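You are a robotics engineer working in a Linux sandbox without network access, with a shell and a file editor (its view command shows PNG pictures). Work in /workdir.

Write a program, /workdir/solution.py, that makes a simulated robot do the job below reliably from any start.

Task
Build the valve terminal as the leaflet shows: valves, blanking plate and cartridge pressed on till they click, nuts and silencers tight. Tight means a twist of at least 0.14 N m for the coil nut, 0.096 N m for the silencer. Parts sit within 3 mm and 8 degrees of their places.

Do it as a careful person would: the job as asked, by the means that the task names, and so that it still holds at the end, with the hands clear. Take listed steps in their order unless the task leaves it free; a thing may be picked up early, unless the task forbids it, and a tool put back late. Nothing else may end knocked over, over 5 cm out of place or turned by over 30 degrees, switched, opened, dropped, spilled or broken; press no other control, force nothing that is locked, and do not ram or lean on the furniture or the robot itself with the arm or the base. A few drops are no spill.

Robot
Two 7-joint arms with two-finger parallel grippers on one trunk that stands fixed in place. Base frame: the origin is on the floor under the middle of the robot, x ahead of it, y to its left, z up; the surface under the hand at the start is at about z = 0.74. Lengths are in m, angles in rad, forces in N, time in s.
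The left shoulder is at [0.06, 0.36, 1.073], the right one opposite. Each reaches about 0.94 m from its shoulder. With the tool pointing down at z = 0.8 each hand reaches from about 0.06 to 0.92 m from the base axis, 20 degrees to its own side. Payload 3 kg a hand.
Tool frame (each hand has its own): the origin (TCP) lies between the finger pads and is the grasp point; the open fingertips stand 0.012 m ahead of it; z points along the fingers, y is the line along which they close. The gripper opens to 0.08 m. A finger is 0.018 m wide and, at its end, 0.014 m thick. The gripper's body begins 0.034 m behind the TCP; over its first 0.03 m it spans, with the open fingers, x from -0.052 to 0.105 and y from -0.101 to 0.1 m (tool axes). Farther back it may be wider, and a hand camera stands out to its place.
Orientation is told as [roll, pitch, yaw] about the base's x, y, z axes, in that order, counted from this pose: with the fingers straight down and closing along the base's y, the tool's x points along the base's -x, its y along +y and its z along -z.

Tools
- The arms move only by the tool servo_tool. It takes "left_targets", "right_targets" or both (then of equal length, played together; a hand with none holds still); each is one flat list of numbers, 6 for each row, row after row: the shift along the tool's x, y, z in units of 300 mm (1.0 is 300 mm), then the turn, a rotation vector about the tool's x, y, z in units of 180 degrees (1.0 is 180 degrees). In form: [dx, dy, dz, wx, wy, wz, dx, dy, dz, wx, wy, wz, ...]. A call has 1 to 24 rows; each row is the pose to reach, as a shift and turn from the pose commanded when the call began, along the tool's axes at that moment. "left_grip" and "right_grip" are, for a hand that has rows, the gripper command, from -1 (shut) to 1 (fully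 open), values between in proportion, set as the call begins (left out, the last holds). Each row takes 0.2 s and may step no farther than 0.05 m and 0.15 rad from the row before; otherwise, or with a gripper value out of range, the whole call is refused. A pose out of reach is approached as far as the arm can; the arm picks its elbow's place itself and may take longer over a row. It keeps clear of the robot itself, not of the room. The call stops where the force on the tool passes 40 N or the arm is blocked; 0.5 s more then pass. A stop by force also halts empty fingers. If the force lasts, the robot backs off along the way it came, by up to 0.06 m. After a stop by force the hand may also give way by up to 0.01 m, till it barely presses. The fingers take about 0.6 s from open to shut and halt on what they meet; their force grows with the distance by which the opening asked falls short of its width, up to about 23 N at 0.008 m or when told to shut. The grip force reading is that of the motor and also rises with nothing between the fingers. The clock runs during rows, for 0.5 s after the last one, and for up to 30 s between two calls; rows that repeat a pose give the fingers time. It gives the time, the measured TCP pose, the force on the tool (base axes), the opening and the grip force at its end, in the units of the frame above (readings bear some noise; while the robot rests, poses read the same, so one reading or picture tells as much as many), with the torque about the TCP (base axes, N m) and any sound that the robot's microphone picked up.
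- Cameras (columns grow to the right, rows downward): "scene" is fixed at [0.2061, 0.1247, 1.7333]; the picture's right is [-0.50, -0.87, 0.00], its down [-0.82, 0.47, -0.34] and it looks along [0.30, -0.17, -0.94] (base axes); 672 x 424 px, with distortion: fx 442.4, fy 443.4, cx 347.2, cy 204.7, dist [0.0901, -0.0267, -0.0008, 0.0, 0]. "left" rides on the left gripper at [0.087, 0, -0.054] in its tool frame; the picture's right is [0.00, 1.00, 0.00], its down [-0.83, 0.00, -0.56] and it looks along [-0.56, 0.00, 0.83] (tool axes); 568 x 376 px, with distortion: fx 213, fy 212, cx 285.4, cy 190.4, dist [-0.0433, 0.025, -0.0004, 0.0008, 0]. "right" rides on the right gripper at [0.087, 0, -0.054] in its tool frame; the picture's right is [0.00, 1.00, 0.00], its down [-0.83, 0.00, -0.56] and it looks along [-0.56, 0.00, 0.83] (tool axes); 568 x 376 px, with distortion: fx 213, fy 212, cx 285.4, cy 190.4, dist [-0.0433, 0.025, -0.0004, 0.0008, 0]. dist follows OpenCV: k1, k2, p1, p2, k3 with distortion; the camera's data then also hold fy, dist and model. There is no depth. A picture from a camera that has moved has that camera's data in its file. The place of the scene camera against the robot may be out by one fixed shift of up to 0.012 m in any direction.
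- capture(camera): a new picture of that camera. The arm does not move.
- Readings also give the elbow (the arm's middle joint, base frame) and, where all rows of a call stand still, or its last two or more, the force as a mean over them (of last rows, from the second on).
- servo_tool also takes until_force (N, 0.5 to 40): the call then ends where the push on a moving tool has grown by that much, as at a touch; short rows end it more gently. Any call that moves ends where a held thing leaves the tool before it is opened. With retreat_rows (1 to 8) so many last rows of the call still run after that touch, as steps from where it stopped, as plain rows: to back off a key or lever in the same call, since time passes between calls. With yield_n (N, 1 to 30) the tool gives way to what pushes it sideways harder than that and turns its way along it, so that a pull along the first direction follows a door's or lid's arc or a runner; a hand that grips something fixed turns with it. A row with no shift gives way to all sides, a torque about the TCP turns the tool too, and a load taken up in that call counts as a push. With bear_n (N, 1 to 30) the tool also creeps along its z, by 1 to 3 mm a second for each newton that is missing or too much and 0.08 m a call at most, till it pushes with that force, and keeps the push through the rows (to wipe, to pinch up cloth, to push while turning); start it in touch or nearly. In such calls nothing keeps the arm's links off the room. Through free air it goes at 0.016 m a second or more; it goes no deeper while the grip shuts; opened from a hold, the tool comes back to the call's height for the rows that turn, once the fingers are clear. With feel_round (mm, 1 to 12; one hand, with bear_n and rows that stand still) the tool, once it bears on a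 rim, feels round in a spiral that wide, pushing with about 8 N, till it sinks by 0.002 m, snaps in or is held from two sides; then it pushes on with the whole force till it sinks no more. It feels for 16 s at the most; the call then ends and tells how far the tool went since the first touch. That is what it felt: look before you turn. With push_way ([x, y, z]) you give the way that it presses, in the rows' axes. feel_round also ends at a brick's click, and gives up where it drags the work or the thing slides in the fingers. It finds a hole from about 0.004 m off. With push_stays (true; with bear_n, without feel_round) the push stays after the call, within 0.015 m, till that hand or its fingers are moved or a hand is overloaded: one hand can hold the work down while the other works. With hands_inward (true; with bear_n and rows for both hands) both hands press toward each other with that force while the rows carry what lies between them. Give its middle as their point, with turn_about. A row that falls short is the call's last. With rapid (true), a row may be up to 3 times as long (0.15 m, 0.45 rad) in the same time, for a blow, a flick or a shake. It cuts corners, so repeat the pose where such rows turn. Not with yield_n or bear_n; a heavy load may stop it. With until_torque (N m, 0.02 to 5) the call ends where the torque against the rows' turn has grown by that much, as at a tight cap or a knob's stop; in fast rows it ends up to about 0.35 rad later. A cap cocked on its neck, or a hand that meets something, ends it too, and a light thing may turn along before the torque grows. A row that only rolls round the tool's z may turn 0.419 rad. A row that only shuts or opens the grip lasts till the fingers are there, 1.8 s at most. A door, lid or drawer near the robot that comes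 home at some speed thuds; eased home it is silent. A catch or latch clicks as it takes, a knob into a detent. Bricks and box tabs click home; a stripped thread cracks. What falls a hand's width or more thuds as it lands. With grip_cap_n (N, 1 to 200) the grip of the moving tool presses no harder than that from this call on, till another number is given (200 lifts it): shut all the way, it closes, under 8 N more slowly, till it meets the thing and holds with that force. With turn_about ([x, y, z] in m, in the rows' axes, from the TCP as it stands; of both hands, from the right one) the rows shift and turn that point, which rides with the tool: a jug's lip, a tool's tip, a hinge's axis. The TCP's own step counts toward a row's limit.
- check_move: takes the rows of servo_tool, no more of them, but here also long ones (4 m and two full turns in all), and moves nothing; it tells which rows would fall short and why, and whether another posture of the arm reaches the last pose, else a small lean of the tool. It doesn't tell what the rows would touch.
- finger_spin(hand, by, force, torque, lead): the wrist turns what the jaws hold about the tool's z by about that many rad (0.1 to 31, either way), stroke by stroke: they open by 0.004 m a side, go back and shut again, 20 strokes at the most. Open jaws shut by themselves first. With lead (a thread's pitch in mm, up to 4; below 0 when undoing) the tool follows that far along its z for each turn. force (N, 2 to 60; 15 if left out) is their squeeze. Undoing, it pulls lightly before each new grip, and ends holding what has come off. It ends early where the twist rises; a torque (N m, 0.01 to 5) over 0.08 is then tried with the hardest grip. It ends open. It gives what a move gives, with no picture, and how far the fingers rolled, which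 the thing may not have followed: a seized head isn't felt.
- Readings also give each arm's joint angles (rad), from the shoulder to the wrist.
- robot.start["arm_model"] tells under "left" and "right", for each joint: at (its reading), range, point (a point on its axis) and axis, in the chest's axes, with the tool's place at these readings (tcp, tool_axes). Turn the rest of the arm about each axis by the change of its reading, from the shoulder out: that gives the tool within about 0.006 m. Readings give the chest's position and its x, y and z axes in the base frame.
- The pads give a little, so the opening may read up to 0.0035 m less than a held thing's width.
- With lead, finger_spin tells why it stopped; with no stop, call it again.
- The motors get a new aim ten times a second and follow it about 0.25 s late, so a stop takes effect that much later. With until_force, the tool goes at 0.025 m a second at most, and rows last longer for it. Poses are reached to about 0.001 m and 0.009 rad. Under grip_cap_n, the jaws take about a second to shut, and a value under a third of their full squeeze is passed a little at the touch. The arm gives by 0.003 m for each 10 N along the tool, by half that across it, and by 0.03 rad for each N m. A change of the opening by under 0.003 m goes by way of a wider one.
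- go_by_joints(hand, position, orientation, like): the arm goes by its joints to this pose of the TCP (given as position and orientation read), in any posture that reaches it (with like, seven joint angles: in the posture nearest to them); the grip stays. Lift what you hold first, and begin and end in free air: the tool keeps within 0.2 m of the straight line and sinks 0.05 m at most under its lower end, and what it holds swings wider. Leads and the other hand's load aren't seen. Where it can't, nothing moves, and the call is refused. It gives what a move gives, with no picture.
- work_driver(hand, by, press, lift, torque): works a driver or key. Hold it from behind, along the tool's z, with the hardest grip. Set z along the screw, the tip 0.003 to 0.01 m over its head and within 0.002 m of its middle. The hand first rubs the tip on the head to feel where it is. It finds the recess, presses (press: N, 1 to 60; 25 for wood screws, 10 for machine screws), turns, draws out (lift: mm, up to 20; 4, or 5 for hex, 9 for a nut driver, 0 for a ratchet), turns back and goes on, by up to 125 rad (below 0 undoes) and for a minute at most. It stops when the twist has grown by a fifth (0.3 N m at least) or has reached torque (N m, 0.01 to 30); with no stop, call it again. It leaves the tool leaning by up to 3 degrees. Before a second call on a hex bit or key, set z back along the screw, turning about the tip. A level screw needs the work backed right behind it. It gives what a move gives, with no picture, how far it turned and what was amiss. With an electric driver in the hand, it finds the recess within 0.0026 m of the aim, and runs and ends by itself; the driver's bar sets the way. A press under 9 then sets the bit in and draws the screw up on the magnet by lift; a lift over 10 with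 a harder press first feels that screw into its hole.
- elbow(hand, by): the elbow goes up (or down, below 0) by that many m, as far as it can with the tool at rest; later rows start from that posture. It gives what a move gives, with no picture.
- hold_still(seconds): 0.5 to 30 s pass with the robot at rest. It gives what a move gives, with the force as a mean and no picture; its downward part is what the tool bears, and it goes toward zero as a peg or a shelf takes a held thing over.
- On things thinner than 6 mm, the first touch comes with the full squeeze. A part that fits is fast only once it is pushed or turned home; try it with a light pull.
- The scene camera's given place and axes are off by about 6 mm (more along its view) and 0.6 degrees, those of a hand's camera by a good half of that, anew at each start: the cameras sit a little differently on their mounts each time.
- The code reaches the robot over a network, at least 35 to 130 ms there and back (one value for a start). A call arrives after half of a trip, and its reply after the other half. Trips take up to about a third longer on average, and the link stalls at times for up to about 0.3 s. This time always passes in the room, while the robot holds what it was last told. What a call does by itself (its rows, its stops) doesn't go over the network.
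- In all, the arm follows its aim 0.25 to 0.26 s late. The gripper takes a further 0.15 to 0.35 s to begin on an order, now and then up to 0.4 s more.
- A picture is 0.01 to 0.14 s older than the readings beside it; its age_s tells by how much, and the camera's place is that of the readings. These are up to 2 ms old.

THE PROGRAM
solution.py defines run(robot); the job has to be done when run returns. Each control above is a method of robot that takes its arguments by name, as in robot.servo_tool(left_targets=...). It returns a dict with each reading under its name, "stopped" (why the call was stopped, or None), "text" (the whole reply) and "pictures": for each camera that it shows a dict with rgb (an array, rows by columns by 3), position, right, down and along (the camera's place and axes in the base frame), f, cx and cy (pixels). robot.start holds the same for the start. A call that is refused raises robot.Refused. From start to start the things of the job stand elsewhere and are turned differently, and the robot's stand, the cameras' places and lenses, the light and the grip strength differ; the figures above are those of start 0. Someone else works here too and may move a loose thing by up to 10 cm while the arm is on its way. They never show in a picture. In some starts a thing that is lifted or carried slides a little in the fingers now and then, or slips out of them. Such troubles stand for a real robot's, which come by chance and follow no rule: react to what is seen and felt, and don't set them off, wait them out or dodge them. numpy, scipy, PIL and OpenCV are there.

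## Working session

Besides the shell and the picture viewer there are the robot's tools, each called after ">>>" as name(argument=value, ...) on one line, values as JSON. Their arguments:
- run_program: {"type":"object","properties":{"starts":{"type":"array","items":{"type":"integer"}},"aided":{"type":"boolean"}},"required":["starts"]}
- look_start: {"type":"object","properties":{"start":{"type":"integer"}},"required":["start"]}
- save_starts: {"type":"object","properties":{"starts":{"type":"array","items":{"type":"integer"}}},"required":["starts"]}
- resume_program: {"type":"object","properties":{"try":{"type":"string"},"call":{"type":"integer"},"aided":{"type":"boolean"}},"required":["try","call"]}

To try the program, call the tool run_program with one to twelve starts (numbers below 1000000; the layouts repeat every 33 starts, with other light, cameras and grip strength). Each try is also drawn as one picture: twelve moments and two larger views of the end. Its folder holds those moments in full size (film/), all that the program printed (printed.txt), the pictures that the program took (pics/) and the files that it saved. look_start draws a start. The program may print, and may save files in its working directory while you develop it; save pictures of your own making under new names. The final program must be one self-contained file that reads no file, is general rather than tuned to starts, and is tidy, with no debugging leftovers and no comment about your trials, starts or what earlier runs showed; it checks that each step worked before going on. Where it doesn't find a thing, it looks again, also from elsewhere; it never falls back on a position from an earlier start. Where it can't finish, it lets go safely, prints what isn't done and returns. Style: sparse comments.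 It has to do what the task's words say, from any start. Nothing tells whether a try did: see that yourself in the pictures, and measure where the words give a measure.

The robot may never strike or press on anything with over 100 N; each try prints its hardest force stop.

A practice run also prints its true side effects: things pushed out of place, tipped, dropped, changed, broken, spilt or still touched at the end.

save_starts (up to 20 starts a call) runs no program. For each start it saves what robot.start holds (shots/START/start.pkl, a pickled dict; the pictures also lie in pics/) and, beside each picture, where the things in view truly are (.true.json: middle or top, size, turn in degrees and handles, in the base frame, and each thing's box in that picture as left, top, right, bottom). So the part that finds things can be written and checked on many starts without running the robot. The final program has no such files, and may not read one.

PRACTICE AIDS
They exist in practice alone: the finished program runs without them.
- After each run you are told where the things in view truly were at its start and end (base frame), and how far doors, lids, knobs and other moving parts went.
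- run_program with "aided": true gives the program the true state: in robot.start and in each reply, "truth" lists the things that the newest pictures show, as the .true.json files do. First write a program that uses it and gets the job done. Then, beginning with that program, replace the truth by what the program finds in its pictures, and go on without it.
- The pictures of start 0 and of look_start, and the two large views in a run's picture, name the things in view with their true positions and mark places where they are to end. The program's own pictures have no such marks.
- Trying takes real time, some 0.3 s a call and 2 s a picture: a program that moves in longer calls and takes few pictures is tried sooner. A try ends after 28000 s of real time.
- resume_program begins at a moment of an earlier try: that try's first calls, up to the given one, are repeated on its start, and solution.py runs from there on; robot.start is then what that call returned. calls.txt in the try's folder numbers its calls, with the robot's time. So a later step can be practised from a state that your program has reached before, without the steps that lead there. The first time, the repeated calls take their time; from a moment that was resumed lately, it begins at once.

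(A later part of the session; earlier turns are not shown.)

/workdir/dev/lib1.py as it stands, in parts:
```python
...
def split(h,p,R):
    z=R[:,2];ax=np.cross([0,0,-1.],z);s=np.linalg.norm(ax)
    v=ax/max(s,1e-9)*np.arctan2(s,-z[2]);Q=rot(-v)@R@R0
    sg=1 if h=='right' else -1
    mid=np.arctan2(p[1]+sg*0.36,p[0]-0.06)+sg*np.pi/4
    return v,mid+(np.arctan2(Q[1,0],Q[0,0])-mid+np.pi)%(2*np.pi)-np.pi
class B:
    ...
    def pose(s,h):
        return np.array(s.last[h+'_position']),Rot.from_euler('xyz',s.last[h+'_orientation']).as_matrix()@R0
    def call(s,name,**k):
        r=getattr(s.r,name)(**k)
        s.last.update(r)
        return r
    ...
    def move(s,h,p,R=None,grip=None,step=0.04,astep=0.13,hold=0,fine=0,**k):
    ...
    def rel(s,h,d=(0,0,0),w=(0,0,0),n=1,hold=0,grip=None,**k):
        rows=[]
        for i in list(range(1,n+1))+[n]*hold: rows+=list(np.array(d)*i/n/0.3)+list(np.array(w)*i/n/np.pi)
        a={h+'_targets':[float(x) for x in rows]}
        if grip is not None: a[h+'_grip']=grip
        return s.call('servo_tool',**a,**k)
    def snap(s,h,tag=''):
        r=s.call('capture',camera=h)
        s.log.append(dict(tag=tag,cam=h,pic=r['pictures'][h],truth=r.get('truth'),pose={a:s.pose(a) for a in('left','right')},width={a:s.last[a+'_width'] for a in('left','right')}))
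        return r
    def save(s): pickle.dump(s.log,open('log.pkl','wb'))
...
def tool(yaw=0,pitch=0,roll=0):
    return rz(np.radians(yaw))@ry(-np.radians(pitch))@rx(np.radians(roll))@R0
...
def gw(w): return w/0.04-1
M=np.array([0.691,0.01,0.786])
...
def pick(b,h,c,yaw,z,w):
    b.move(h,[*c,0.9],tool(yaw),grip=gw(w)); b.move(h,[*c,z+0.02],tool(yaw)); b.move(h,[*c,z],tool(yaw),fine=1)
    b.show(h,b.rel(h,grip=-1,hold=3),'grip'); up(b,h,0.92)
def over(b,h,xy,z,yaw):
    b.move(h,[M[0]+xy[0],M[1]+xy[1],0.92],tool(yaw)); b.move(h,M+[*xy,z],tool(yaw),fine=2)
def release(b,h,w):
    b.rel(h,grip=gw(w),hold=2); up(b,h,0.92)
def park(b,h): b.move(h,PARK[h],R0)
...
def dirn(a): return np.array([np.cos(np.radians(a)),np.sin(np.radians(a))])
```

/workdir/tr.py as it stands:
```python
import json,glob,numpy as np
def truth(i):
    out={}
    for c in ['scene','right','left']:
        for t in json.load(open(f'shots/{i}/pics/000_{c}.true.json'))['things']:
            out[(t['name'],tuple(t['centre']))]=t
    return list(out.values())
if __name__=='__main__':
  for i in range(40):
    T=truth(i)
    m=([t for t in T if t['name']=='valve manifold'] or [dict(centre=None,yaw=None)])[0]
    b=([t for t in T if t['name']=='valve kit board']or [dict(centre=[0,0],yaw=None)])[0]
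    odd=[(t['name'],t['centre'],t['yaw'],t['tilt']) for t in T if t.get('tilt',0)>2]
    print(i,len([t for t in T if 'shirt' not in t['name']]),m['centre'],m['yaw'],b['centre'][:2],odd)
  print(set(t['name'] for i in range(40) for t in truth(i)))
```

View /workdir/start0/pics/000_scene.png

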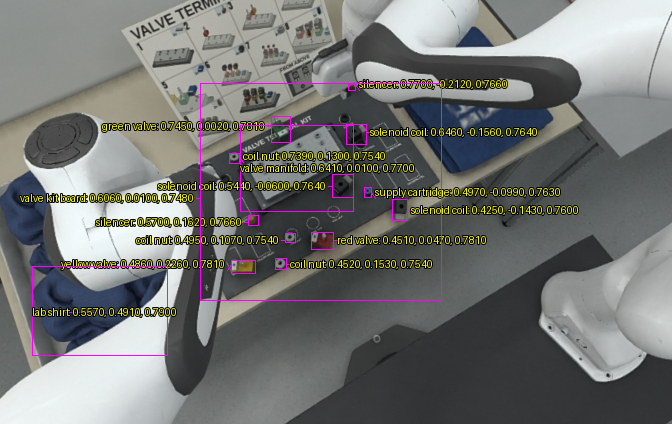

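View /workdir/start0/pics/000_right.png

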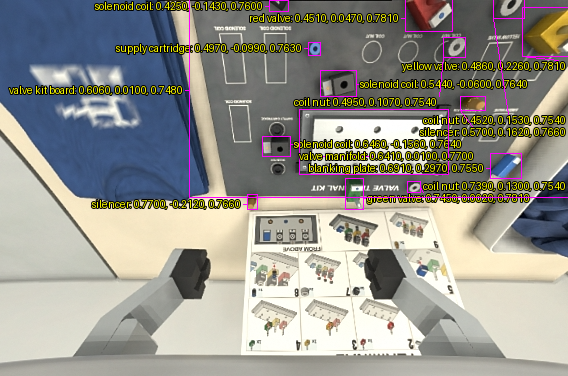

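```bash
cd /workdir; python -c "
from tr import truth
for t in truth(25): print({k:v for k,v in t.items() if k not in ('box',)})
"; cat runs/010_start58/printed.txt | cut -c1-330 | tail -40
```

```text
{'name': 'solenoid coil', 'centre': [0.601, -0.169, 0.764], 'size': [0.026, 0.046, 0.032], 'yaw': -123.0, 'tilt': 0, 'foot_top_z': [0.748, 0.78]}
{'name': 'solenoid coil', 'centre': [0.552, -0.225, 0.764], 'size': [0.026, 0.046, 0.032], 'yaw': -82.0, 'tilt': 0, 'foot_top_z': [0.748, 0.78]}
{'name': 'solenoid coil', 'centre': [0.57, -0.101, 0.764], 'size': [0.026, 0.046, 0.032], 'yaw': -57.0, 'tilt': 0, 'foot_top_z': [0.748, 0.78]}
{'name': 'red valve', 'centre': [0.623, 0.167, 0.781], 'size': [0.026, 0.044, 0.065], 'yaw': -178.0, 'tilt': 0, 'foot_top_z': [0.748, 0.813]}
{'name': 'yellow valve', 'centre': [0.5, 0.212, 0.781], 'size': [0.026, 0.044, 0.065], 'yaw': 47.0, 'tilt': 0, 'foot_top_z': [0.748, 0.813]}
{'name': 'green valve', 'centre': [0.563, 0.036, 0.781], 'size': [0.026, 0.044, 0.065], 'yaw': 0.0, 'tilt': 0, 'foot_top_z': [0.748, 0.813]}
{'name': 'coil nut', 'centre': [0.774, 0.246, 0.754], 'size': [0.022, 0.022, 0.012], 'yaw': 21.0, 'tilt': 0, 'foot_top_z': [0.748, 0.76]}
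{'name': 'coil nut', 'centre': [0.613, -0.223, 0.754], 'size': [0.022, 0.022, 0.012], 'yaw': 24.0, 'tilt': 0, 'foot_top_z': [0.748, 0.76]}
{'name': 'coil nut', 'centre': [0.699, 0.268, 0.754], 'size': [0.022, 0.022, 0.012], 'yaw': 138.0, 'tilt': 0, 'foot_top_z': [0.748, 0.76]}
{'name': 'blanking plate', 'centre': [0.568, 0.183, 0.756], 'size': [0.026, 0.044, 0.017], 'yaw': -83.0, 'tilt': 0, 'foot_top_z': [0.748, 0.765]}
{'name': 'silencer', 'centre': [0.783, 0.114, 0.766], 'size': [0.019, 0.019, 0.037], 'yaw': -95.0, 'tilt': 0, 'foot_top_z': [0.748, 0.785]}
{'name': 'silencer', 'centre': [0.6, -0.029, 0.766], 'size': [0.019, 0.019, 0.037], 'yaw': 53.0, 'tilt': 0, 'foot_top_z': [0.748, 0.785]}
{'name': 'supply cartridge', 'centre': [0.52, -0.155, 0.763], 'size': [0.016, 0.016, 0.031], 'yaw': 115.0, 'tilt': 0, 'foot_top_z': [0.748, 0.779]}
{'name': 'lab shirt', 'centre': [0.607, 0.491, 0.79], 'corners': [[0.527, 0.396, 0.749], [0.653, 0.373, 0.754], [0.694, 0.577, 0.812], [0.512, 0.593, 0.759]], 'top_z': 0.885}
{'name': 'valve manifold', 'centre': [0.691, 0.01, 0.77], 'size': [0.244, 0.116, 0.045], 'yaw': -90.0, 'tilt': 0, 'foot_top_z': [0.748, 0.793]}
{'name': 'valve kit board', 'centre': [0.656, 0.01, 0.748], 'size': [0.56, 0.33, 0.016], 'yaw': -90.0, 'tilt': 0, 'foot_top_z': [0.74, 0.756]}
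grip | t: 10.4 | p: [0.5629, 0.0418, 0.7897] | o: [0.0, -0.002, 1.571] | F: [-0.1, -0.1, 1.1] | mF: [-0.21, 0.11, 0.04] | T: [0.01, 0.03, 0.03] | width: 0.0084 | ff: 39.0
touch | t: 20.1 | p: [0.7195, -0.0149, 0.8319] | o: [-0.002, 0.002, 0.002] | F: [0.4, 0.9, -0.9] | T: [-0.02, 0.02, 0.0] | width: 0.0084 | ff: 39.1 | stopped in row 6 (right hand): TOUCH
bear | t: 22.9 | p: [0.719, -0.0149, 0.8278] | o: [0.005, 0.0, 0.002] | F: [-12.4, -6.1, 20.7] | mF: [-9.93, -4.47, 16.38] | T: [-0.08, -0.1, -0.01] | width: 0.0084 | ff: 38.9 | heard: snap
grip | t: 33.2 | p: [0.5639, -0.1045, 0.7767] | o: [0.002, 0.0, 0.572] | F: [0.3, 0.1, -0.2] | mF: [0.15, -0.34, 0.11] | T: [-0.02, -0.01, -0.01] | width: 0.0258 | ff: 39.1
touch | t: 44.0 | p: [0.7187, -0.0146, 0.8386] | o: [0.003, -0.003, -0.007] | F: [0.6, 0.7, 0.8] | T: [0.03, 0.02, -0.01] | width: 0.0258 | ff: 38.9 | stopped in row 20 (right hand): TOUCH
grip | t: 52.7 | p: [0.6115, -0.2231, 0.7606] | o: [-0.003, 0.002, 0.005] | F: [-0.4, -0.9, 2.2] | mF: [2.18, -2.27, 11.19] | T: [0.03, 0.03, 0.03] | width: 0.0207 | ff: 38.5 | stopped in row 1 (right hand): the force on the tool passed its limit at 40 N (the readings are from after the stop); the commanded pose is now the measu
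touch | t: 61.6 | p: [0.719, -0.0148, 0.8543] | o: [0.0, 0.003, 0.005] | F: [-0.2, -0.7, -0.1] | T: [0.0, 0.02, 0.01] | width: 0.0217 | ff: 0.0 | stopped in row 10 (right hand): TOUCH
bear | t: 63.4 | p: [0.7191, -0.0147, 0.8543] | o: [0.0, 0.002, 0.005] | F: [-1.5, 0.0, 3.7] | mF: [-1.35, -0.64, 3.47] | T: [-0.03, 0.01, -0.02] | width: 0.0217 | ff: 0.1
spin | t: 92.4 | p: [0.7187, -0.0149, 0.8545] | o: [0.002, 0.0, 0.003] | F: [0.9, -0.8, -0.1] | mF: [0.04, 0.1, -0.1] | T: [0.0, -0.01, -0.02] | width: 0.0139 | ff: 0.0 | fingers rolled: 6.283 | strokes: 3
   TRUE {'name': 'solenoid coil', 'centre': [0.725, -0.015, 0.826], 'yaw': -89.0, 'tilt': 0, 'foot_top_z': [0.81, 0.842]}
spin | t: 125.8 | p: [0.7187, -0.0152, 0.8544] | o: [0.001, -0.009, 0.744] | F: [0.1, 0.3, -1.2] | T: [0.03, -0.01, 0.0] | width: 0.0064 | ff: 38.9 | fingers rolled: 2.583 | strokes: 4 | stopped: it has come off its thread and is still held
   TRUE {'name': 'solenoid coil', 'centre': [0.726, -0.014, 0.826], 'yaw': -88.0, 'tilt': 0, 'foot_top_z': [0.81, 0.842]}
grip | t: 135.6 | p: [0.5206, -0.1546, 0.78] | o: [0.001, -0.007, -0.002] | F: [-0.6, -0.5, 0.6] | mF: [-0.17, -0.21, 0.05] | T: [-0.01, 0.02, 0.02] | width: 0.0152 | ff: 39.8
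touch | t: 144.2 | p: [0.6588, 0.0101, 0.811] | o: [0.003, -0.003, -0.001] | F: [2.2, -1.0, -3.2] | T: [0.11, -0.01, -0.01] | width: 0.0151 | ff: 38.1 | heard: snap | stopped in row 8 (right hand): TOUCH
bear | t: 147.0 | p: [0.6588, 0.0101, 0.8109] | o: [0.003, -0.007, -0.003] | F: [-3.8, -4.4, 19.2] | mF: [-3.68, -4.28, 17.67] | T: [-0.05, 0.11, -0.02] | width: 0.0151 | ff: 39.5
   TRUE {'name': 'supply cartridge', 'centre': [0.658, 0.01, 0.795], 'yaw': 116.0, 'tilt': 0, 'foot_top_z': [0.779, 0.81]}
grip | t: 156.2 | p: [0.5992, -0.0288, 0.7874] | o: [-0.001, -0.002, 0.002] | F: [0.2, 0.2, 0.7] | mF: [0.1, -0.09, -0.06] | T: [-0.02, 0.03, -0.04] | width: 0.0136 | ff: 39.2
touch | t: 163.7 | p: [0.6574, -0.052, 0.8206] | o: [-0.001, 0.0, 0.001] | F: [-0.5, 0.0, -3.8] | T: [0.03, 0.01, 0.02] | width: 0.0136 | ff: 38.8 | stopped in row 6 (right hand): TOUCH
bear | t: 165.5 | p: [0.6582, -0.0516, 0.8233] | o: [-0.001, -0.002, 0.001] | F: [-3.1, -1.4, 3.2] | mF: [-2.06, -0.88, 4.05] | T: [0.0, 0.07, 0.01] | width: 0.0136 | ff: 38.4
   TRUE {'name': 'silencer', 'centre': [0.659, -0.052, 0.803], 'yaw': 53.0, 'tilt': 0, 'foot_top_z': [0.784, 0.821]}
spin | t: 193.8 | p: [0.6582, -0.0518, 0.8201] | o: [-0.002, 0.0, 0.005] | F: [0.5, 0.5, 0.7] | mF: [0.02, 0.04, -0.06] | T: [0.01, 0.0, 0.01] | width: 0.0227 | ff: 0.0 | fingers rolled: 6.283 | strokes: 4
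   TRUE {'name': 'silencer', 'centre': [0.658, -0.052, 0.799], 'yaw': 55.0, 'tilt': 0, 'foot_top_z': [0.781, 0.818]}
spin | t: 222.3 | p: [0.6578, -0.0517, 0.8192] | o: [-0.009, 0.002, -0.005] | F: [-0.3, -0.1, -0.9] | mF: [-0.11, 0.28, 0.02] | T: [-0.01, 0.01, 0.0] | width: 0.0227 | ff: 0.1 | fingers rolled: 6.283 | strokes: 4
   TRUE {'name': 'silencer', 'centre': [0.658, -0.052, 0.799], 'yaw': 54.0, 'tilt': 0, 'foot_top_z': [0.78, 0.817]}
spin | t: 251.2 | p: [0.6581, -0.0517, 0.8188] | o: [-0.005, 0.004, 0.0] | F: [-0.4, -0.4, -0.1] | mF: [-0.38, -0.04, 0.06] | T: [-0.05, 0.0, 0.05] | width: 0.023 | ff: 0.0 | fingers rolled: 6.283 | strokes: 4
   TRUE {'name': 'silencer', 'centre': [0.658, -0.052, 0.798], 'yaw': 57.0, 'tilt': 0, 'foot_top_z': [0.779, 0.816]}
spin | t: 284.9 | p: [0.6577, -0.0521, 0.8253] | o: [-0.005, 0.007, -0.002] | F: [-0.7, 0.2, -0.2] | mF: [-0.1, -0.06, 0.25] | T: [-0.02, 0.02, -0.01] | width: 0.0234 | ff: 0.1 | fingers rolled: 6.283 | strokes: 4
   TRUE {'name': 'silencer', 'centre': [0.658, -0.052, 0.798], 'yaw': 53.0, 'tilt': 0, 'foot_top_z': [0.779, 0.816]}
spin | t: 320.2 | p: [0.6591, -0.0514, 0.8258] | o: [-0.004, 0.017, 0.616] | F: [0.0, 0.7, 0.7] | mF: [0.03, -0.08, -0.08] | T: [-0.03, 0.02, 0.0] | width: 0.0205 | ff: 0.1 | fingers rolled: 1.1 | strokes: 3 | stopped: the twist at the wrist rose to the torque asked for
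   TRUE {'name': 'silencer', 'centre': [0.658, -0.052, 0.798], 'yaw': 45.0, 'tilt': 0, 'foot_top_z': [0.779, 0.816]}
```

```bash
cd /workdir; cp dev/lib1.py solution.py; cat >> solution.py <<'EOF'
def run(robot):
    b=B(robot); park(b,'left'); h='right'
    var=int(robot.start['pictures']['scene']['rgb'].astype(int).sum())%2
    print('variant',var)
    def short(r,tag):
        p,R=b.pose(h)
        print(tag,'t',r['time_s'],'z %.4f'%p[2],'yaw %.2f'%r[h+'_orientation'][2],'F',r[h+'_wrist_force'],'Tz',r[h+'_ft_torque'][2],'w',r[h+'_width'],r.get('fingers rolled',''),r.get('strokes',''),(r['stopped'] or '')[:60],[l for l in r['text'].split('\n') if 'heard' in l])
    def tr(names,xy):
        for t in b.snap(h)['truth']:
            if t['name'] in names and np.hypot(*(np.array(t['centre'][:2])-M[:2]-xy))<0.015: print('   TRUE',{k:v for k,v in t.items() if k not in('box','size')})
    def press(h,f=20):
        b.rel(h,[0,0,0.02],n=10,until_force=4)
        short(b.rel(h,hold=10,bear_n=f),'bear')
    def stroke(a,w,tq,lead=1.25,push=0.0005):
        rows=[0]*6;n=int(np.ceil(a/0.3))
        for i in range(1,n+1): rows+=[0,0,(push+lead*1e-3*a/6.283*i/n)/0.3,0,0,a*i/n/np.pi]
        y0=b.last[h+'_orientation'][2]
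        r=b.call('servo_tool',right_targets=rows,right_grip=-1,until_torque=tq);short(r,'  turn')
        return r,(y0-r[h+'_orientation'][2])%6.283
    def back(a,w,dz=0):
        rows=[0]*6;n=int(np.ceil(a/0.41))
        for i in range(1,n+1): rows+=[0,0,-dz*i/n/0.3,0,0,-a*i/n/np.pi]
        r=b.call('servo_tool',right_targets=rows,right_grip=gw(w));short(r,'  back')
    def over_torque(w,levels):
        for tq in levels:
            rows=[0]*6
            for i in range(1,13): rows+=[0,0,0,0,0,0.04*i/np.pi]
            short(b.call('servo_tool',right_targets=rows,right_grip=-1,until_torque=tq),'over %.2f'%tq)
            r=b.call('hold_still',seconds=0.5);short(r,'   held')
            b.rel(h,grip=gw(w),hold=1)
    pick(b,h,[0.563,0.036]+0.006*dirn(90),90,0.790,0.03); over(b,h,[0.028,-0.025],0.042+0.011,0); press(h); release(b,h,0.022)
    pick(b,h,np.array((0.57,-0.101))-0.007*dirn(33),33,0.776,0.042); over(b,h,[0.028,-0.025],0.028+0.069,0)
    b.rel(h,[0,0,0.05],n=20,until_force=8); release(b,h,0.036)
    pick(b,h,[0.613,-0.223],90,0.762,0.032); over(b,h,[0.028,-0.025],0.014+0.069,110)
    short(b.rel(h,[0,0,0.02],n=10,until_force=4),'touch')
    short(b.rel(h,hold=5,bear_n=4),'bear');tr(['coil nut'],[0.028,-0.025])
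    if var:
        for i in range(8):
            r=b.call('finger_spin',hand=h,by=6.28,lead=1.25,torque=0.18)
            short(r,'spin')
            if r['stopped']: break
    else:
        for i in range(16):
            r,a=stroke(3.5,0.03,0.12)
            if r['stopped']: break
            back(a,0.03,0.0005)
            if i in(0,3): tr(['coil nut','solenoid coil'],[0.028,-0.025])
    b.rel(h,grip=gw(0.03),hold=1);tr(['coil nut','solenoid coil'],[0.028,-0.025])
    b.move(h,b.pose(h)[0],tool(110))
    over_torque(0.03,(0.15,0.2,0.3,0.45,0.7));tr(['coil nut','solenoid coil'],[0.028,-0.025])
    release(b,h,0.035)
    pick(b,h,[0.6,-0.029],0,0.748+0.040,0.035); over(b,h,[-0.033,0.062],0.04+0.004,110)
    short(b.rel(h,[0,0,0.02],n=10,until_force=4),'touch')
    short(b.rel(h,hold=5,bear_n=4),'bear');tr(['silencer'],[-0.033,0.062])
    for i in range(12):
        r,a=stroke(3.5,0.023,0.08)
        if r['stopped']: break
        back(a,0.023,0.0005)
    b.rel(h,grip=gw(0.023),hold=1);tr(['silencer'],[-0.033,0.062])
    b.move(h,b.pose(h)[0],tool(110))
    over_torque(0.023,(0.1,0.15,0.2,0.3,0.5));tr(['silencer'],[-0.033,0.062])
    release(b,h,0.035)
    b.save()
EOF
```

```text
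(no output)
```

>>> run_program(starts=[91,124,157], aided=true)

```text
start 91: the program ran to its end; ended at 415 s after 114 calls; force stops 0; side effects: none; picture: runs/011_start91/film.png
truly, at the start (base frame, m): solenoid coil middle [0.601, -0.169, 0.764], turned -123.0 degrees; solenoid coil middle [0.552, -0.225, 0.764], turned -82.0 degrees; solenoid coil middle [0.57, -0.101, 0.764], turned -57.0 degrees; red valve middle [0.623, 0.167, 0.781], turned -178.0 degrees; yellow valve middle [0.5, 0.212, 0.781], turned 47.0 degrees; green valve middle [0.563, 0.036, 0.781], turned 0.0 degrees; coil nut middle [0.774, 0.246, 0.754], turned 21.0 degrees; coil nut middle [0.613, -0.223, 0.754], turned 24.0 degrees; coil nut middle [0.699, 0.268, 0.754], turned 138.0 degrees; blanking plate middle [0.568, 0.183, 0.756], turned -83.0 degrees; silencer middle [0.783, 0.114, 0.766], turned -95.0 degrees; silencer middle [0.6, -0.029, 0.766], turned 53.0 degrees; supply cartridge middle [0.52, -0.155, 0.763], turned 115.0 degrees; lab shirt middle [0.607, 0.491, 0.79]; wash basket middle [0.721, 0.485, 0.77], turned 90.0 degrees; valve manifold middle [0.691, 0.01, 0.77], turned -90.0 degrees
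truly, at the end (base frame, m): solenoid coil middle [0.601, -0.169, 0.764], turned -123.0 degrees; solenoid coil middle [0.552, -0.225, 0.764], turned -82.0 degrees; solenoid coil middle [0.727, -0.015, 0.826], turned -91.0 degrees; red valve middle [0.623, 0.167, 0.781], turned -178.0 degrees; yellow valve middle [0.5, 0.212, 0.781], turned 47.0 degrees; green valve middle [0.713, -0.015, 0.819], turned -90.0 degrees; coil nut middle [0.774, 0.246, 0.754], turned 21.0 degrees; coil nut middle [0.699, 0.268, 0.754], turned 138.0 degrees; blanking plate middle [0.568, 0.183, 0.756], turned -83.0 degrees; silencer middle [0.783, 0.114, 0.766], turned -95.0 degrees; silencer middle [0.658, 0.072, 0.798], turned -127.0 degrees; supply cartridge middle [0.52, -0.155, 0.763], turned 115.0 degrees; valve manifold middle [0.691, 0.01, 0.77], turned -90.0 degrees; valve kit board middle [0.656, 0.01, 0.748], turned -90.0 degrees; valve kit leaflet middle [0.964, -0.011, 0.873], turned -91.0 degrees; lab shirt middle [0.607, 0.491, 0.79]
209    []
   TRUE {'name': 'solenoid coil', 'centre': [0.727, -0.015, 0.826], 'yaw': -91.0, 'tilt': 0, 'foot_top_z': [0.81, 0.842]}
   TRUE {'name': 'coil nut', 'centre': [0.719, -0.015, 0.848], 'yaw': 25.0, 'tilt': 0, 'foot_top_z': [0.842, 0.854]}
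grip | t: 336.9 | p: [0.6002, -0.0283, 0.7878] | o: [0.0, -0.002, 0.003] | F: [0.0, -0.4, -1.3] | mF: [-0.14, 0.04, -0.06] | T: [0.02, 0.04, -0.04] | width: 0.0134 | ff: 37.9
touch t 347.0 z 0.8217 yaw 1.92 F [0.3, -0.3, 1.2] Tz -0.02 w 0.0134   stopped in row 7 (right hand): the force on the tool changed []
bear t 348.8 z 0.8217 yaw 1.92 F [0.2, 1.2, 2.7] Tz -0.02 w 0.0134    []
   TRUE {'name': 'silencer', 'centre': [0.658, 0.072, 0.8], 'yaw': 163.0, 'tilt': 0, 'foot_top_z': [0.782, 0.819]}
  turn t 352.1 z 0.8212 yaw -1.58 F [-3.0, -0.1, 5.6] Tz -0.03 w 0.0133    []
  back t 355.2 z 0.8188 yaw 1.93 F [-0.1, 0.2, 1.1] Tz -0.04 w 0.0231    []
  turn t 358.8 z 0.8190 yaw -1.59 F [0.2, 1.8, 2.8] Tz -0.01 w 0.014    []
  back t 361.6 z 0.8185 yaw 1.94 F [-0.8, 0.2, -0.6] Tz -0.03 w 0.0228    []
  turn t 365.2 z 0.8182 yaw -1.57 F [-4.9, 1.7, 4.3] Tz -0.01 w 0.0138    []
  back t 368.7 z 0.8176 yaw 1.95 F [0.1, 0.2, 0.6] Tz -0.03 w 0.0228    []
  turn t 372.3 z 0.8174 yaw -1.56 F [-0.6, 3.6, 2.6] Tz -0.02 w 0.0139    []
  back t 375.3 z 0.8165 yaw 1.96 F [-0.8, -0.1, -0.4] Tz 0.01 w 0.0227    []
  turn t 377.7 z 0.8172 yaw 0.73 F [-0.3, 0.2, 1.6] Tz 0.02 w 0.0137   stopped in row 7 (right hand): the torque grew by the amount []
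   TRUE {'name': 'silencer', 'centre': [0.658, 0.072, 0.798], 'yaw': 10.0, 'tilt': 0, 'foot_top_z': [0.78, 0.817]}
over 0.10 t 384.9 z 0.8174 yaw 1.44 F [1.3, 2.2, 1.7] Tz -0.02 w 0.0138    []
   held t 386.0 z 0.8174 yaw 1.44 F [1.1, 2.2, 2.1] Tz 0.03 w 0.0138    []
over 0.15 t 390.7 z 0.8171 yaw 0.96 F [1.5, -0.9, 0.7] Tz 0.0 w 0.0142    []
   held t 391.8 z 0.8171 yaw 0.96 F [0.5, -0.7, 0.4] Tz 0.0 w 0.0142    []
over 0.20 t 396.8 z 0.8172 yaw 0.48 F [3.1, 0.8, 0.0] Tz 0.02 w 0.0137    []
   held t 397.9 z 0.8172 yaw 0.48 F [3.1, -0.2, 0.2] Tz 0.04 w 0.0137    []
over 0.30 t 403.0 z 0.8168 yaw -0.00 F [0.1, 0.3, 0.2] Tz -0.06 w 0.0141    []
   held t 404.1 z 0.8168 yaw -0.00 F [-0.3, 0.6, 0.5] Tz 0.0 w 0.0141    []
over 0.50 t 408.8 z 0.8169 yaw -0.48 F [-0.1, -0.7, -0.3] Tz 0.0 w 0.0141    []
   held t 409.9 z 0.8169 yaw -0.48 F [-0.7, -0.9, -0.3] Tz -0.01 w 0.0141    []
   TRUE {'name': 'silencer', 'centre': [0.658, 0.072, 0.798], 'yaw': -127.0, 'tilt': 0, 'foot_top_z': [0.779, 0.816]}

start 124: the program ran to its end; ended at 202 s after 109 calls; force stops 0; side effects: none; picture: runs/011_start124/film.png
truly, at the start (base frame, m): solenoid coil middle [0.601, -0.169, 0.764], turned -123.0 degrees; solenoid coil middle [0.552, -0.225, 0.764], turned -82.0 degrees; solenoid coil middle [0.57, -0.101, 0.764], turned -57.0 degrees; red valve middle [0.623, 0.167, 0.781], turned -178.0 degrees; yellow valve middle [0.5, 0.212, 0.781], turned 47.0 degrees; green valve middle [0.563, 0.036, 0.781], turned 0.0 degrees; coil nut middle [0.774, 0.246, 0.754], turned 21.0 degrees; coil nut middle [0.613, -0.223, 0.754], turned 24.0 degrees; coil nut middle [0.699, 0.268, 0.754], turned 138.0 degrees; blanking plate middle [0.568, 0.183, 0.756],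 turned -83.0 degrees; silencer middle [0.783, 0.114, 0.766], turned -95.0 degrees; silencer middle [0.6, -0.029, 0.766], turned 53.0 degrees; supply cartridge middle [0.52, -0.155, 0.763], turned 115.0 degrees; lab shirt middle [0.607, 0.491, 0.79]; folded lab shirt middle [0.655, -0.444, 0.769], turned -89.0 degrees; valve manifold middle [0.691, 0.01, 0.77], turned -90.0 degrees
truly, at the end (base frame, m): solenoid coil middle [0.601, -0.169, 0.764], turned -123.0 degrees; solenoid coil middle [0.552, -0.225, 0.764], turned -82.0 degrees; solenoid coil middle [0.726, -0.014, 0.827], turned -90.0 degrees; red valve middle [0.623, 0.167, 0.781], turned -178.0 degrees; yellow valve middle [0.5, 0.212, 0.781], turned 47.0 degrees; green valve middle [0.713, -0.015, 0.82], turned -90.0 degrees; coil nut middle [0.774, 0.246, 0.754], turned 21.0 degrees; coil nut middle [0.719, -0.015, 0.856], turned 99.0 degrees; coil nut middle [0.699, 0.268, 0.754], turned 138.0 degrees; blanking plate middle [0.568, 0.183, 0.756], turned -83.0 degrees; silencer middle [0.783, 0.114, 0.766], turned -95.0 degrees; silencer middle [0.658, 0.072, 0.798], turned 163.0 degrees; supply cartridge middle [0.52, -0.155, 0.763], turned 115.0 degrees; valve manifold middle [0.691, 0.01, 0.77], turned -90.0 degrees; valve kit board middle [0.656, 0.01, 0.748], turned -90.0 degrees; valve kit leaflet middle [0.964, -0.012, 0.873], turned -91.0 degrees
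.2 | p: [0.5997, -0.0292, 0.7873] | o: [-0.007, -0.002, -0.002] | F: [-0.2, -0.1, 0.3] | mF: [-0.02, 0.08, 0.14] | T: [0.01, 0.0, -0.01] | width: 0.0133 | ff: 30.2
touch t 126.2 z 0.8210 yaw 1.92 F [1.4, -0.1, -0.2] Tz 0.0 w 0.0133   stopped in row 6 (right hand): the force on the tool changed []
bear t 127.9 z 0.8210 yaw 1.91 F [2.0, 0.8, 2.8] Tz 0.0 w 0.0132    []
   TRUE {'name': 'silencer', 'centre': [0.658, 0.072, 0.8], 'yaw': 163.0, 'tilt': 0, 'foot_top_z': [0.782, 0.819]}
  turn t 131.5 z 0.8207 yaw -1.58 F [1.3, -0.5, 5.2] Tz 0.02 w 0.0132    []
  back t 134.8 z 0.8177 yaw 1.92 F [0.3, -0.4, -0.2] Tz -0.02 w 0.0226    []
  turn t 139.0 z 0.8177 yaw -1.59 F [1.2, 4.6, 1.8] Tz -0.01 w 0.0145    []
  back t 142.4 z 0.8170 yaw 1.94 F [-0.4, 0.1, 0.4] Tz 0.0 w 0.0233    []
  turn t 146.3 z 0.8169 yaw -1.57 F [-1.4, 2.9, 0.3] Tz 0.03 w 0.0142    []
  back t 149.3 z 0.8166 yaw 1.95 F [-0.4, -0.6, -0.6] Tz -0.01 w 0.0234    []
  turn t 152.8 z 0.8161 yaw -1.57 F [1.8, 3.5, 0.4] Tz -0.01 w 0.0143    []
  back t 156.6 z 0.8158 yaw 1.97 F [0.8, 0.1, -0.4] Tz -0.01 w 0.0225    []
  turn t 160.6 z 0.8165 yaw -1.55 F [0.1, 1.6, 3.7] Tz -0.02 w 0.0141    []
  back t 164.3 z 0.8143 yaw 1.98 F [-0.4, 0.0, 0.0] Tz 0.0 w 0.0231    []
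  turn t 166.3 z 0.8153 yaw 0.85 F [0.3, -2.0, 3.2] Tz 0.03 w 0.0146   stopped in row 7 (right hand): the torque grew by the amount []
   TRUE {'name': 'silencer', 'centre': [0.658, 0.072, 0.798], 'yaw': 166.0, 'tilt': 0, 'foot_top_z': [0.779, 0.816]}
over 0.10 t 171.8 z 0.8140 yaw 1.90 F [0.7, 0.4, 0.0] Tz -0.04 w 0.015   stopped in row 3 (right hand): the torque grew by the amount []
   held t 172.8 z 0.8140 yaw 1.90 F [-0.2, 0.1, 0.3] Tz -0.11 w 0.015    []
over 0.15 t 175.9 z 0.8143 yaw 1.84 F [-0.3, 1.4, 0.7] Tz -0.05 w 0.0145   stopped in row 4 (right hand): the torque grew by the amount []
   held t 176.9 z 0.8143 yaw 1.85 F [-0.4, 0.3, 0.7] Tz -0.02 w 0.0145    []
over 0.20 t 183.0 z 0.8152 yaw 1.38 F [-4.2, -2.3, 3.8] Tz 0.19 w 0.014    []
   held t 184.1 z 0.8152 yaw 1.37 F [-3.3, -1.1, 2.7] Tz 0.1 w 0.014    []
over 0.30 t 190.2 z 0.8158 yaw 0.89 F [-2.5, 1.8, 3.9] Tz 0.06 w 0.0142    []
   held t 191.2 z 0.8158 yaw 0.89 F [-1.9, 1.2, 5.0] Tz 0.09 w 0.0142    []
over 0.50 t 196.4 z 0.8166 yaw 0.41 F [-1.9, 1.7, 5.0] Tz 0.05 w 0.014    []
   held t 197.4 z 0.8167 yaw 0.41 F [-1.9, 2.0, 4.0] Tz 0.01 w 0.014    []
   TRUE {'name': 'silencer', 'centre': [0.658, 0.072, 0.798], 'yaw': 163.0, 'tilt': 0, 'foot_top_z': [0.779, 0.816]}

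start 157: the program ran to its end; ended at 385 s after 110 calls; force stops 0; side effects: none; picture: runs/011_start157/film.png
truly, at the start (base frame, m): solenoid coil middle [0.601, -0.169, 0.764], turned -123.0 degrees; solenoid coil middle [0.552, -0.225, 0.764], turned -82.0 degrees; solenoid coil middle [0.57, -0.101, 0.764], turned -57.0 degrees; red valve middle [0.623, 0.167, 0.781], turned -178.0 degrees; yellow valve middle [0.5, 0.212, 0.781], turned 47.0 degrees; green valve middle [0.563, 0.036, 0.781], turned 0.0 degrees; coil nut middle [0.774, 0.246, 0.754], turned 21.0 degrees; coil nut middle [0.613, -0.223, 0.754], turned 24.0 degrees; coil nut middle [0.699, 0.268, 0.754], turned 138.0 degrees; blanking plate middle [0.568, 0.183, 0.756], turned -83.0 degrees; silencer middle [0.783, 0.114, 0.766], turned -95.0 degrees; silencer middle [0.6, -0.029, 0.766], turned 53.0 degrees; supply cartridge middle [0.52, -0.155, 0.763], turned 115.0 degrees; lab shirt middle [0.607, 0.491, 0.79]; folded lab shirt middle [0.655, -0.444, 0.769], turned -89.0 degrees; folded lab shirt middle [0.672, -0.439, 0.749], turned -91.0 degrees
truly, at the end (base frame, m): solenoid coil middle [0.601, -0.169, 0.764], turned -123.0 degrees; solenoid coil middle [0.552, -0.225, 0.764], turned -82.0 degrees; solenoid coil middle [0.726, -0.015, 0.826], turned -93.0 degrees; red valve middle [0.623, 0.167, 0.781], turned -178.0 degrees; yellow valve middle [0.5, 0.212, 0.781], turned 47.0 degrees; green valve middle [0.713, -0.015, 0.819], turned -92.0 degrees; coil nut middle [0.774, 0.246, 0.754], turned 21.0 degrees; coil nut middle [0.719, -0.015, 0.848], turned 22.0 degrees; coil nut middle [0.699, 0.268, 0.754], turned 138.0 degrees; blanking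 plate middle [0.568, 0.183, 0.756], turned -83.0 degrees; silencer middle [0.783, 0.114, 0.766], turned -95.0 degrees; silencer middle [0.658, 0.072, 0.799], turned -81.0 degrees; supply cartridge middle [0.52, -0.155, 0.763], turned 115.0 degrees; valve manifold middle [0.691, 0.01, 0.77], turned -90.0 degrees; valve kit board middle [0.656, 0.01, 0.748], turned -90.0 degrees; valve kit leaflet middle [0.964, -0.011, 0.873], turned -91.0 degrees
.45 t 301.0 z 0.8569 yaw 1.25 F [-1.6, -0.8, 0.5] Tz 0.23 w 0.0209    []
   held t 302.0 z 0.8569 yaw 1.25 F [-0.6, -0.1, -0.4] Tz 0.12 w 0.021    []
over 0.70 t 307.0 z 0.8568 yaw 0.78 F [-4.1, 1.4, -0.1] Tz 0.17 w 0.0209    []
   held t 308.0 z 0.8568 yaw 0.77 F [-3.4, 2.2, -0.2] Tz 0.1 w 0.0206    []
   TRUE {'name': 'solenoid coil', 'centre': [0.726, -0.015, 0.826], 'yaw': -94.0, 'tilt': 0, 'foot_top_z': [0.81, 0.842]}
   TRUE {'name': 'coil nut', 'centre': [0.719, -0.015, 0.848], 'yaw': 22.0, 'tilt': 0, 'foot_top_z': [0.842, 0.854]}
grip | t: 318.4 | p: [0.6, -0.0292, 0.7868] | o: [0.0, 0.002, -0.001] | F: [0.0, -0.6, 0.5] | mF: [-0.07, 0.09, 0.01] | T: [0.03, -0.01, -0.04] | width: 0.0138 | ff: 34.0
touch t 328.6 z 0.8208 yaw 1.92 F [0.6, -0.7, 0.3] Tz -0.01 w 0.0138   stopped in row 7 (right hand): the force on the tool changed []
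bear t 330.3 z 0.8208 yaw 1.92 F [-1.1, 2.5, 2.4] Tz -0.03 w 0.0138    []
   TRUE {'name': 'silencer', 'centre': [0.658, 0.072, 0.8], 'yaw': 163.0, 'tilt': 0, 'foot_top_z': [0.782, 0.819]}
  turn t 333.6 z 0.8204 yaw -1.58 F [-2.3, 3.4, 5.2] Tz -0.01 w 0.0137    []
  back t 336.9 z 0.8181 yaw 1.93 F [0.8, -0.2, 0.7] Tz -0.02 w 0.0225    []
  turn t 340.5 z 0.8174 yaw -1.58 F [-0.8, 4.9, 0.9] Tz 0.0 w 0.0143    []
  back t 344.0 z 0.8167 yaw 1.93 F [0.3, -0.3, 0.9] Tz -0.04 w 0.0235    []
  turn t 346.1 z 0.8172 yaw 0.76 F [-1.3, -0.4, 0.2] Tz 0.0 w 0.0142   stopped in row 7 (right hand): the torque grew by the amount ['heard: pop']
   TRUE {'name': 'silencer', 'centre': [0.658, 0.072, 0.799], 'yaw': 56.0, 'tilt': 0, 'foot_top_z': [0.781, 0.818]}
over 0.10 t 353.9 z 0.8170 yaw 1.45 F [2.8, 2.2, 0.0] Tz 0.06 w 0.0141    []
   held t 354.9 z 0.8170 yaw 1.44 F [2.6, 3.6, -0.2] Tz 0.01 w 0.0141    []
over 0.15 t 360.3 z 0.8170 yaw 0.96 F [-0.3, 0.1, 0.6] Tz -0.01 w 0.0142    []
   held t 361.4 z 0.8170 yaw 0.96 F [0.1, 0.3, -0.1] Tz -0.03 w 0.0142    []
over 0.20 t 366.3 z 0.8169 yaw 0.48 F [2.3, 2.5, 0.6] Tz 0.03 w 0.0141    []
   held t 367.4 z 0.8169 yaw 0.48 F [2.1, 1.6, -0.1] Tz 0.01 w 0.0141    []
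over 0.30 t 372.5 z 0.8173 yaw -0.00 F [-1.5, -0.2, 2.2] Tz -0.01 w 0.0137    []
   held t 373.6 z 0.8173 yaw -0.00 F [-1.0, 0.7, 3.3] Tz 0.01 w 0.0137    []
over 0.50 t 379.0 z 0.8164 yaw -0.48 F [0.5, 1.5, -1.6] Tz -0.01 w 0.0146    []
   held t 380.1 z 0.8164 yaw -0.48 F [1.0, -0.4, -2.9] Tz 0.01 w 0.0146    []
   TRUE {'name': 'silencer', 'centre': [0.658, 0.072, 0.799], 'yaw': -81.0, 'tilt': 0, 'foot_top_z': [0.78, 0.817]}
```

```bash
ls /workdir/runs
```

```text
002_start1
004_start4
005_start37
006_start70
007_start25
008_start58
009_start58
010_start58
011_start124
011_start157
011_start91
```

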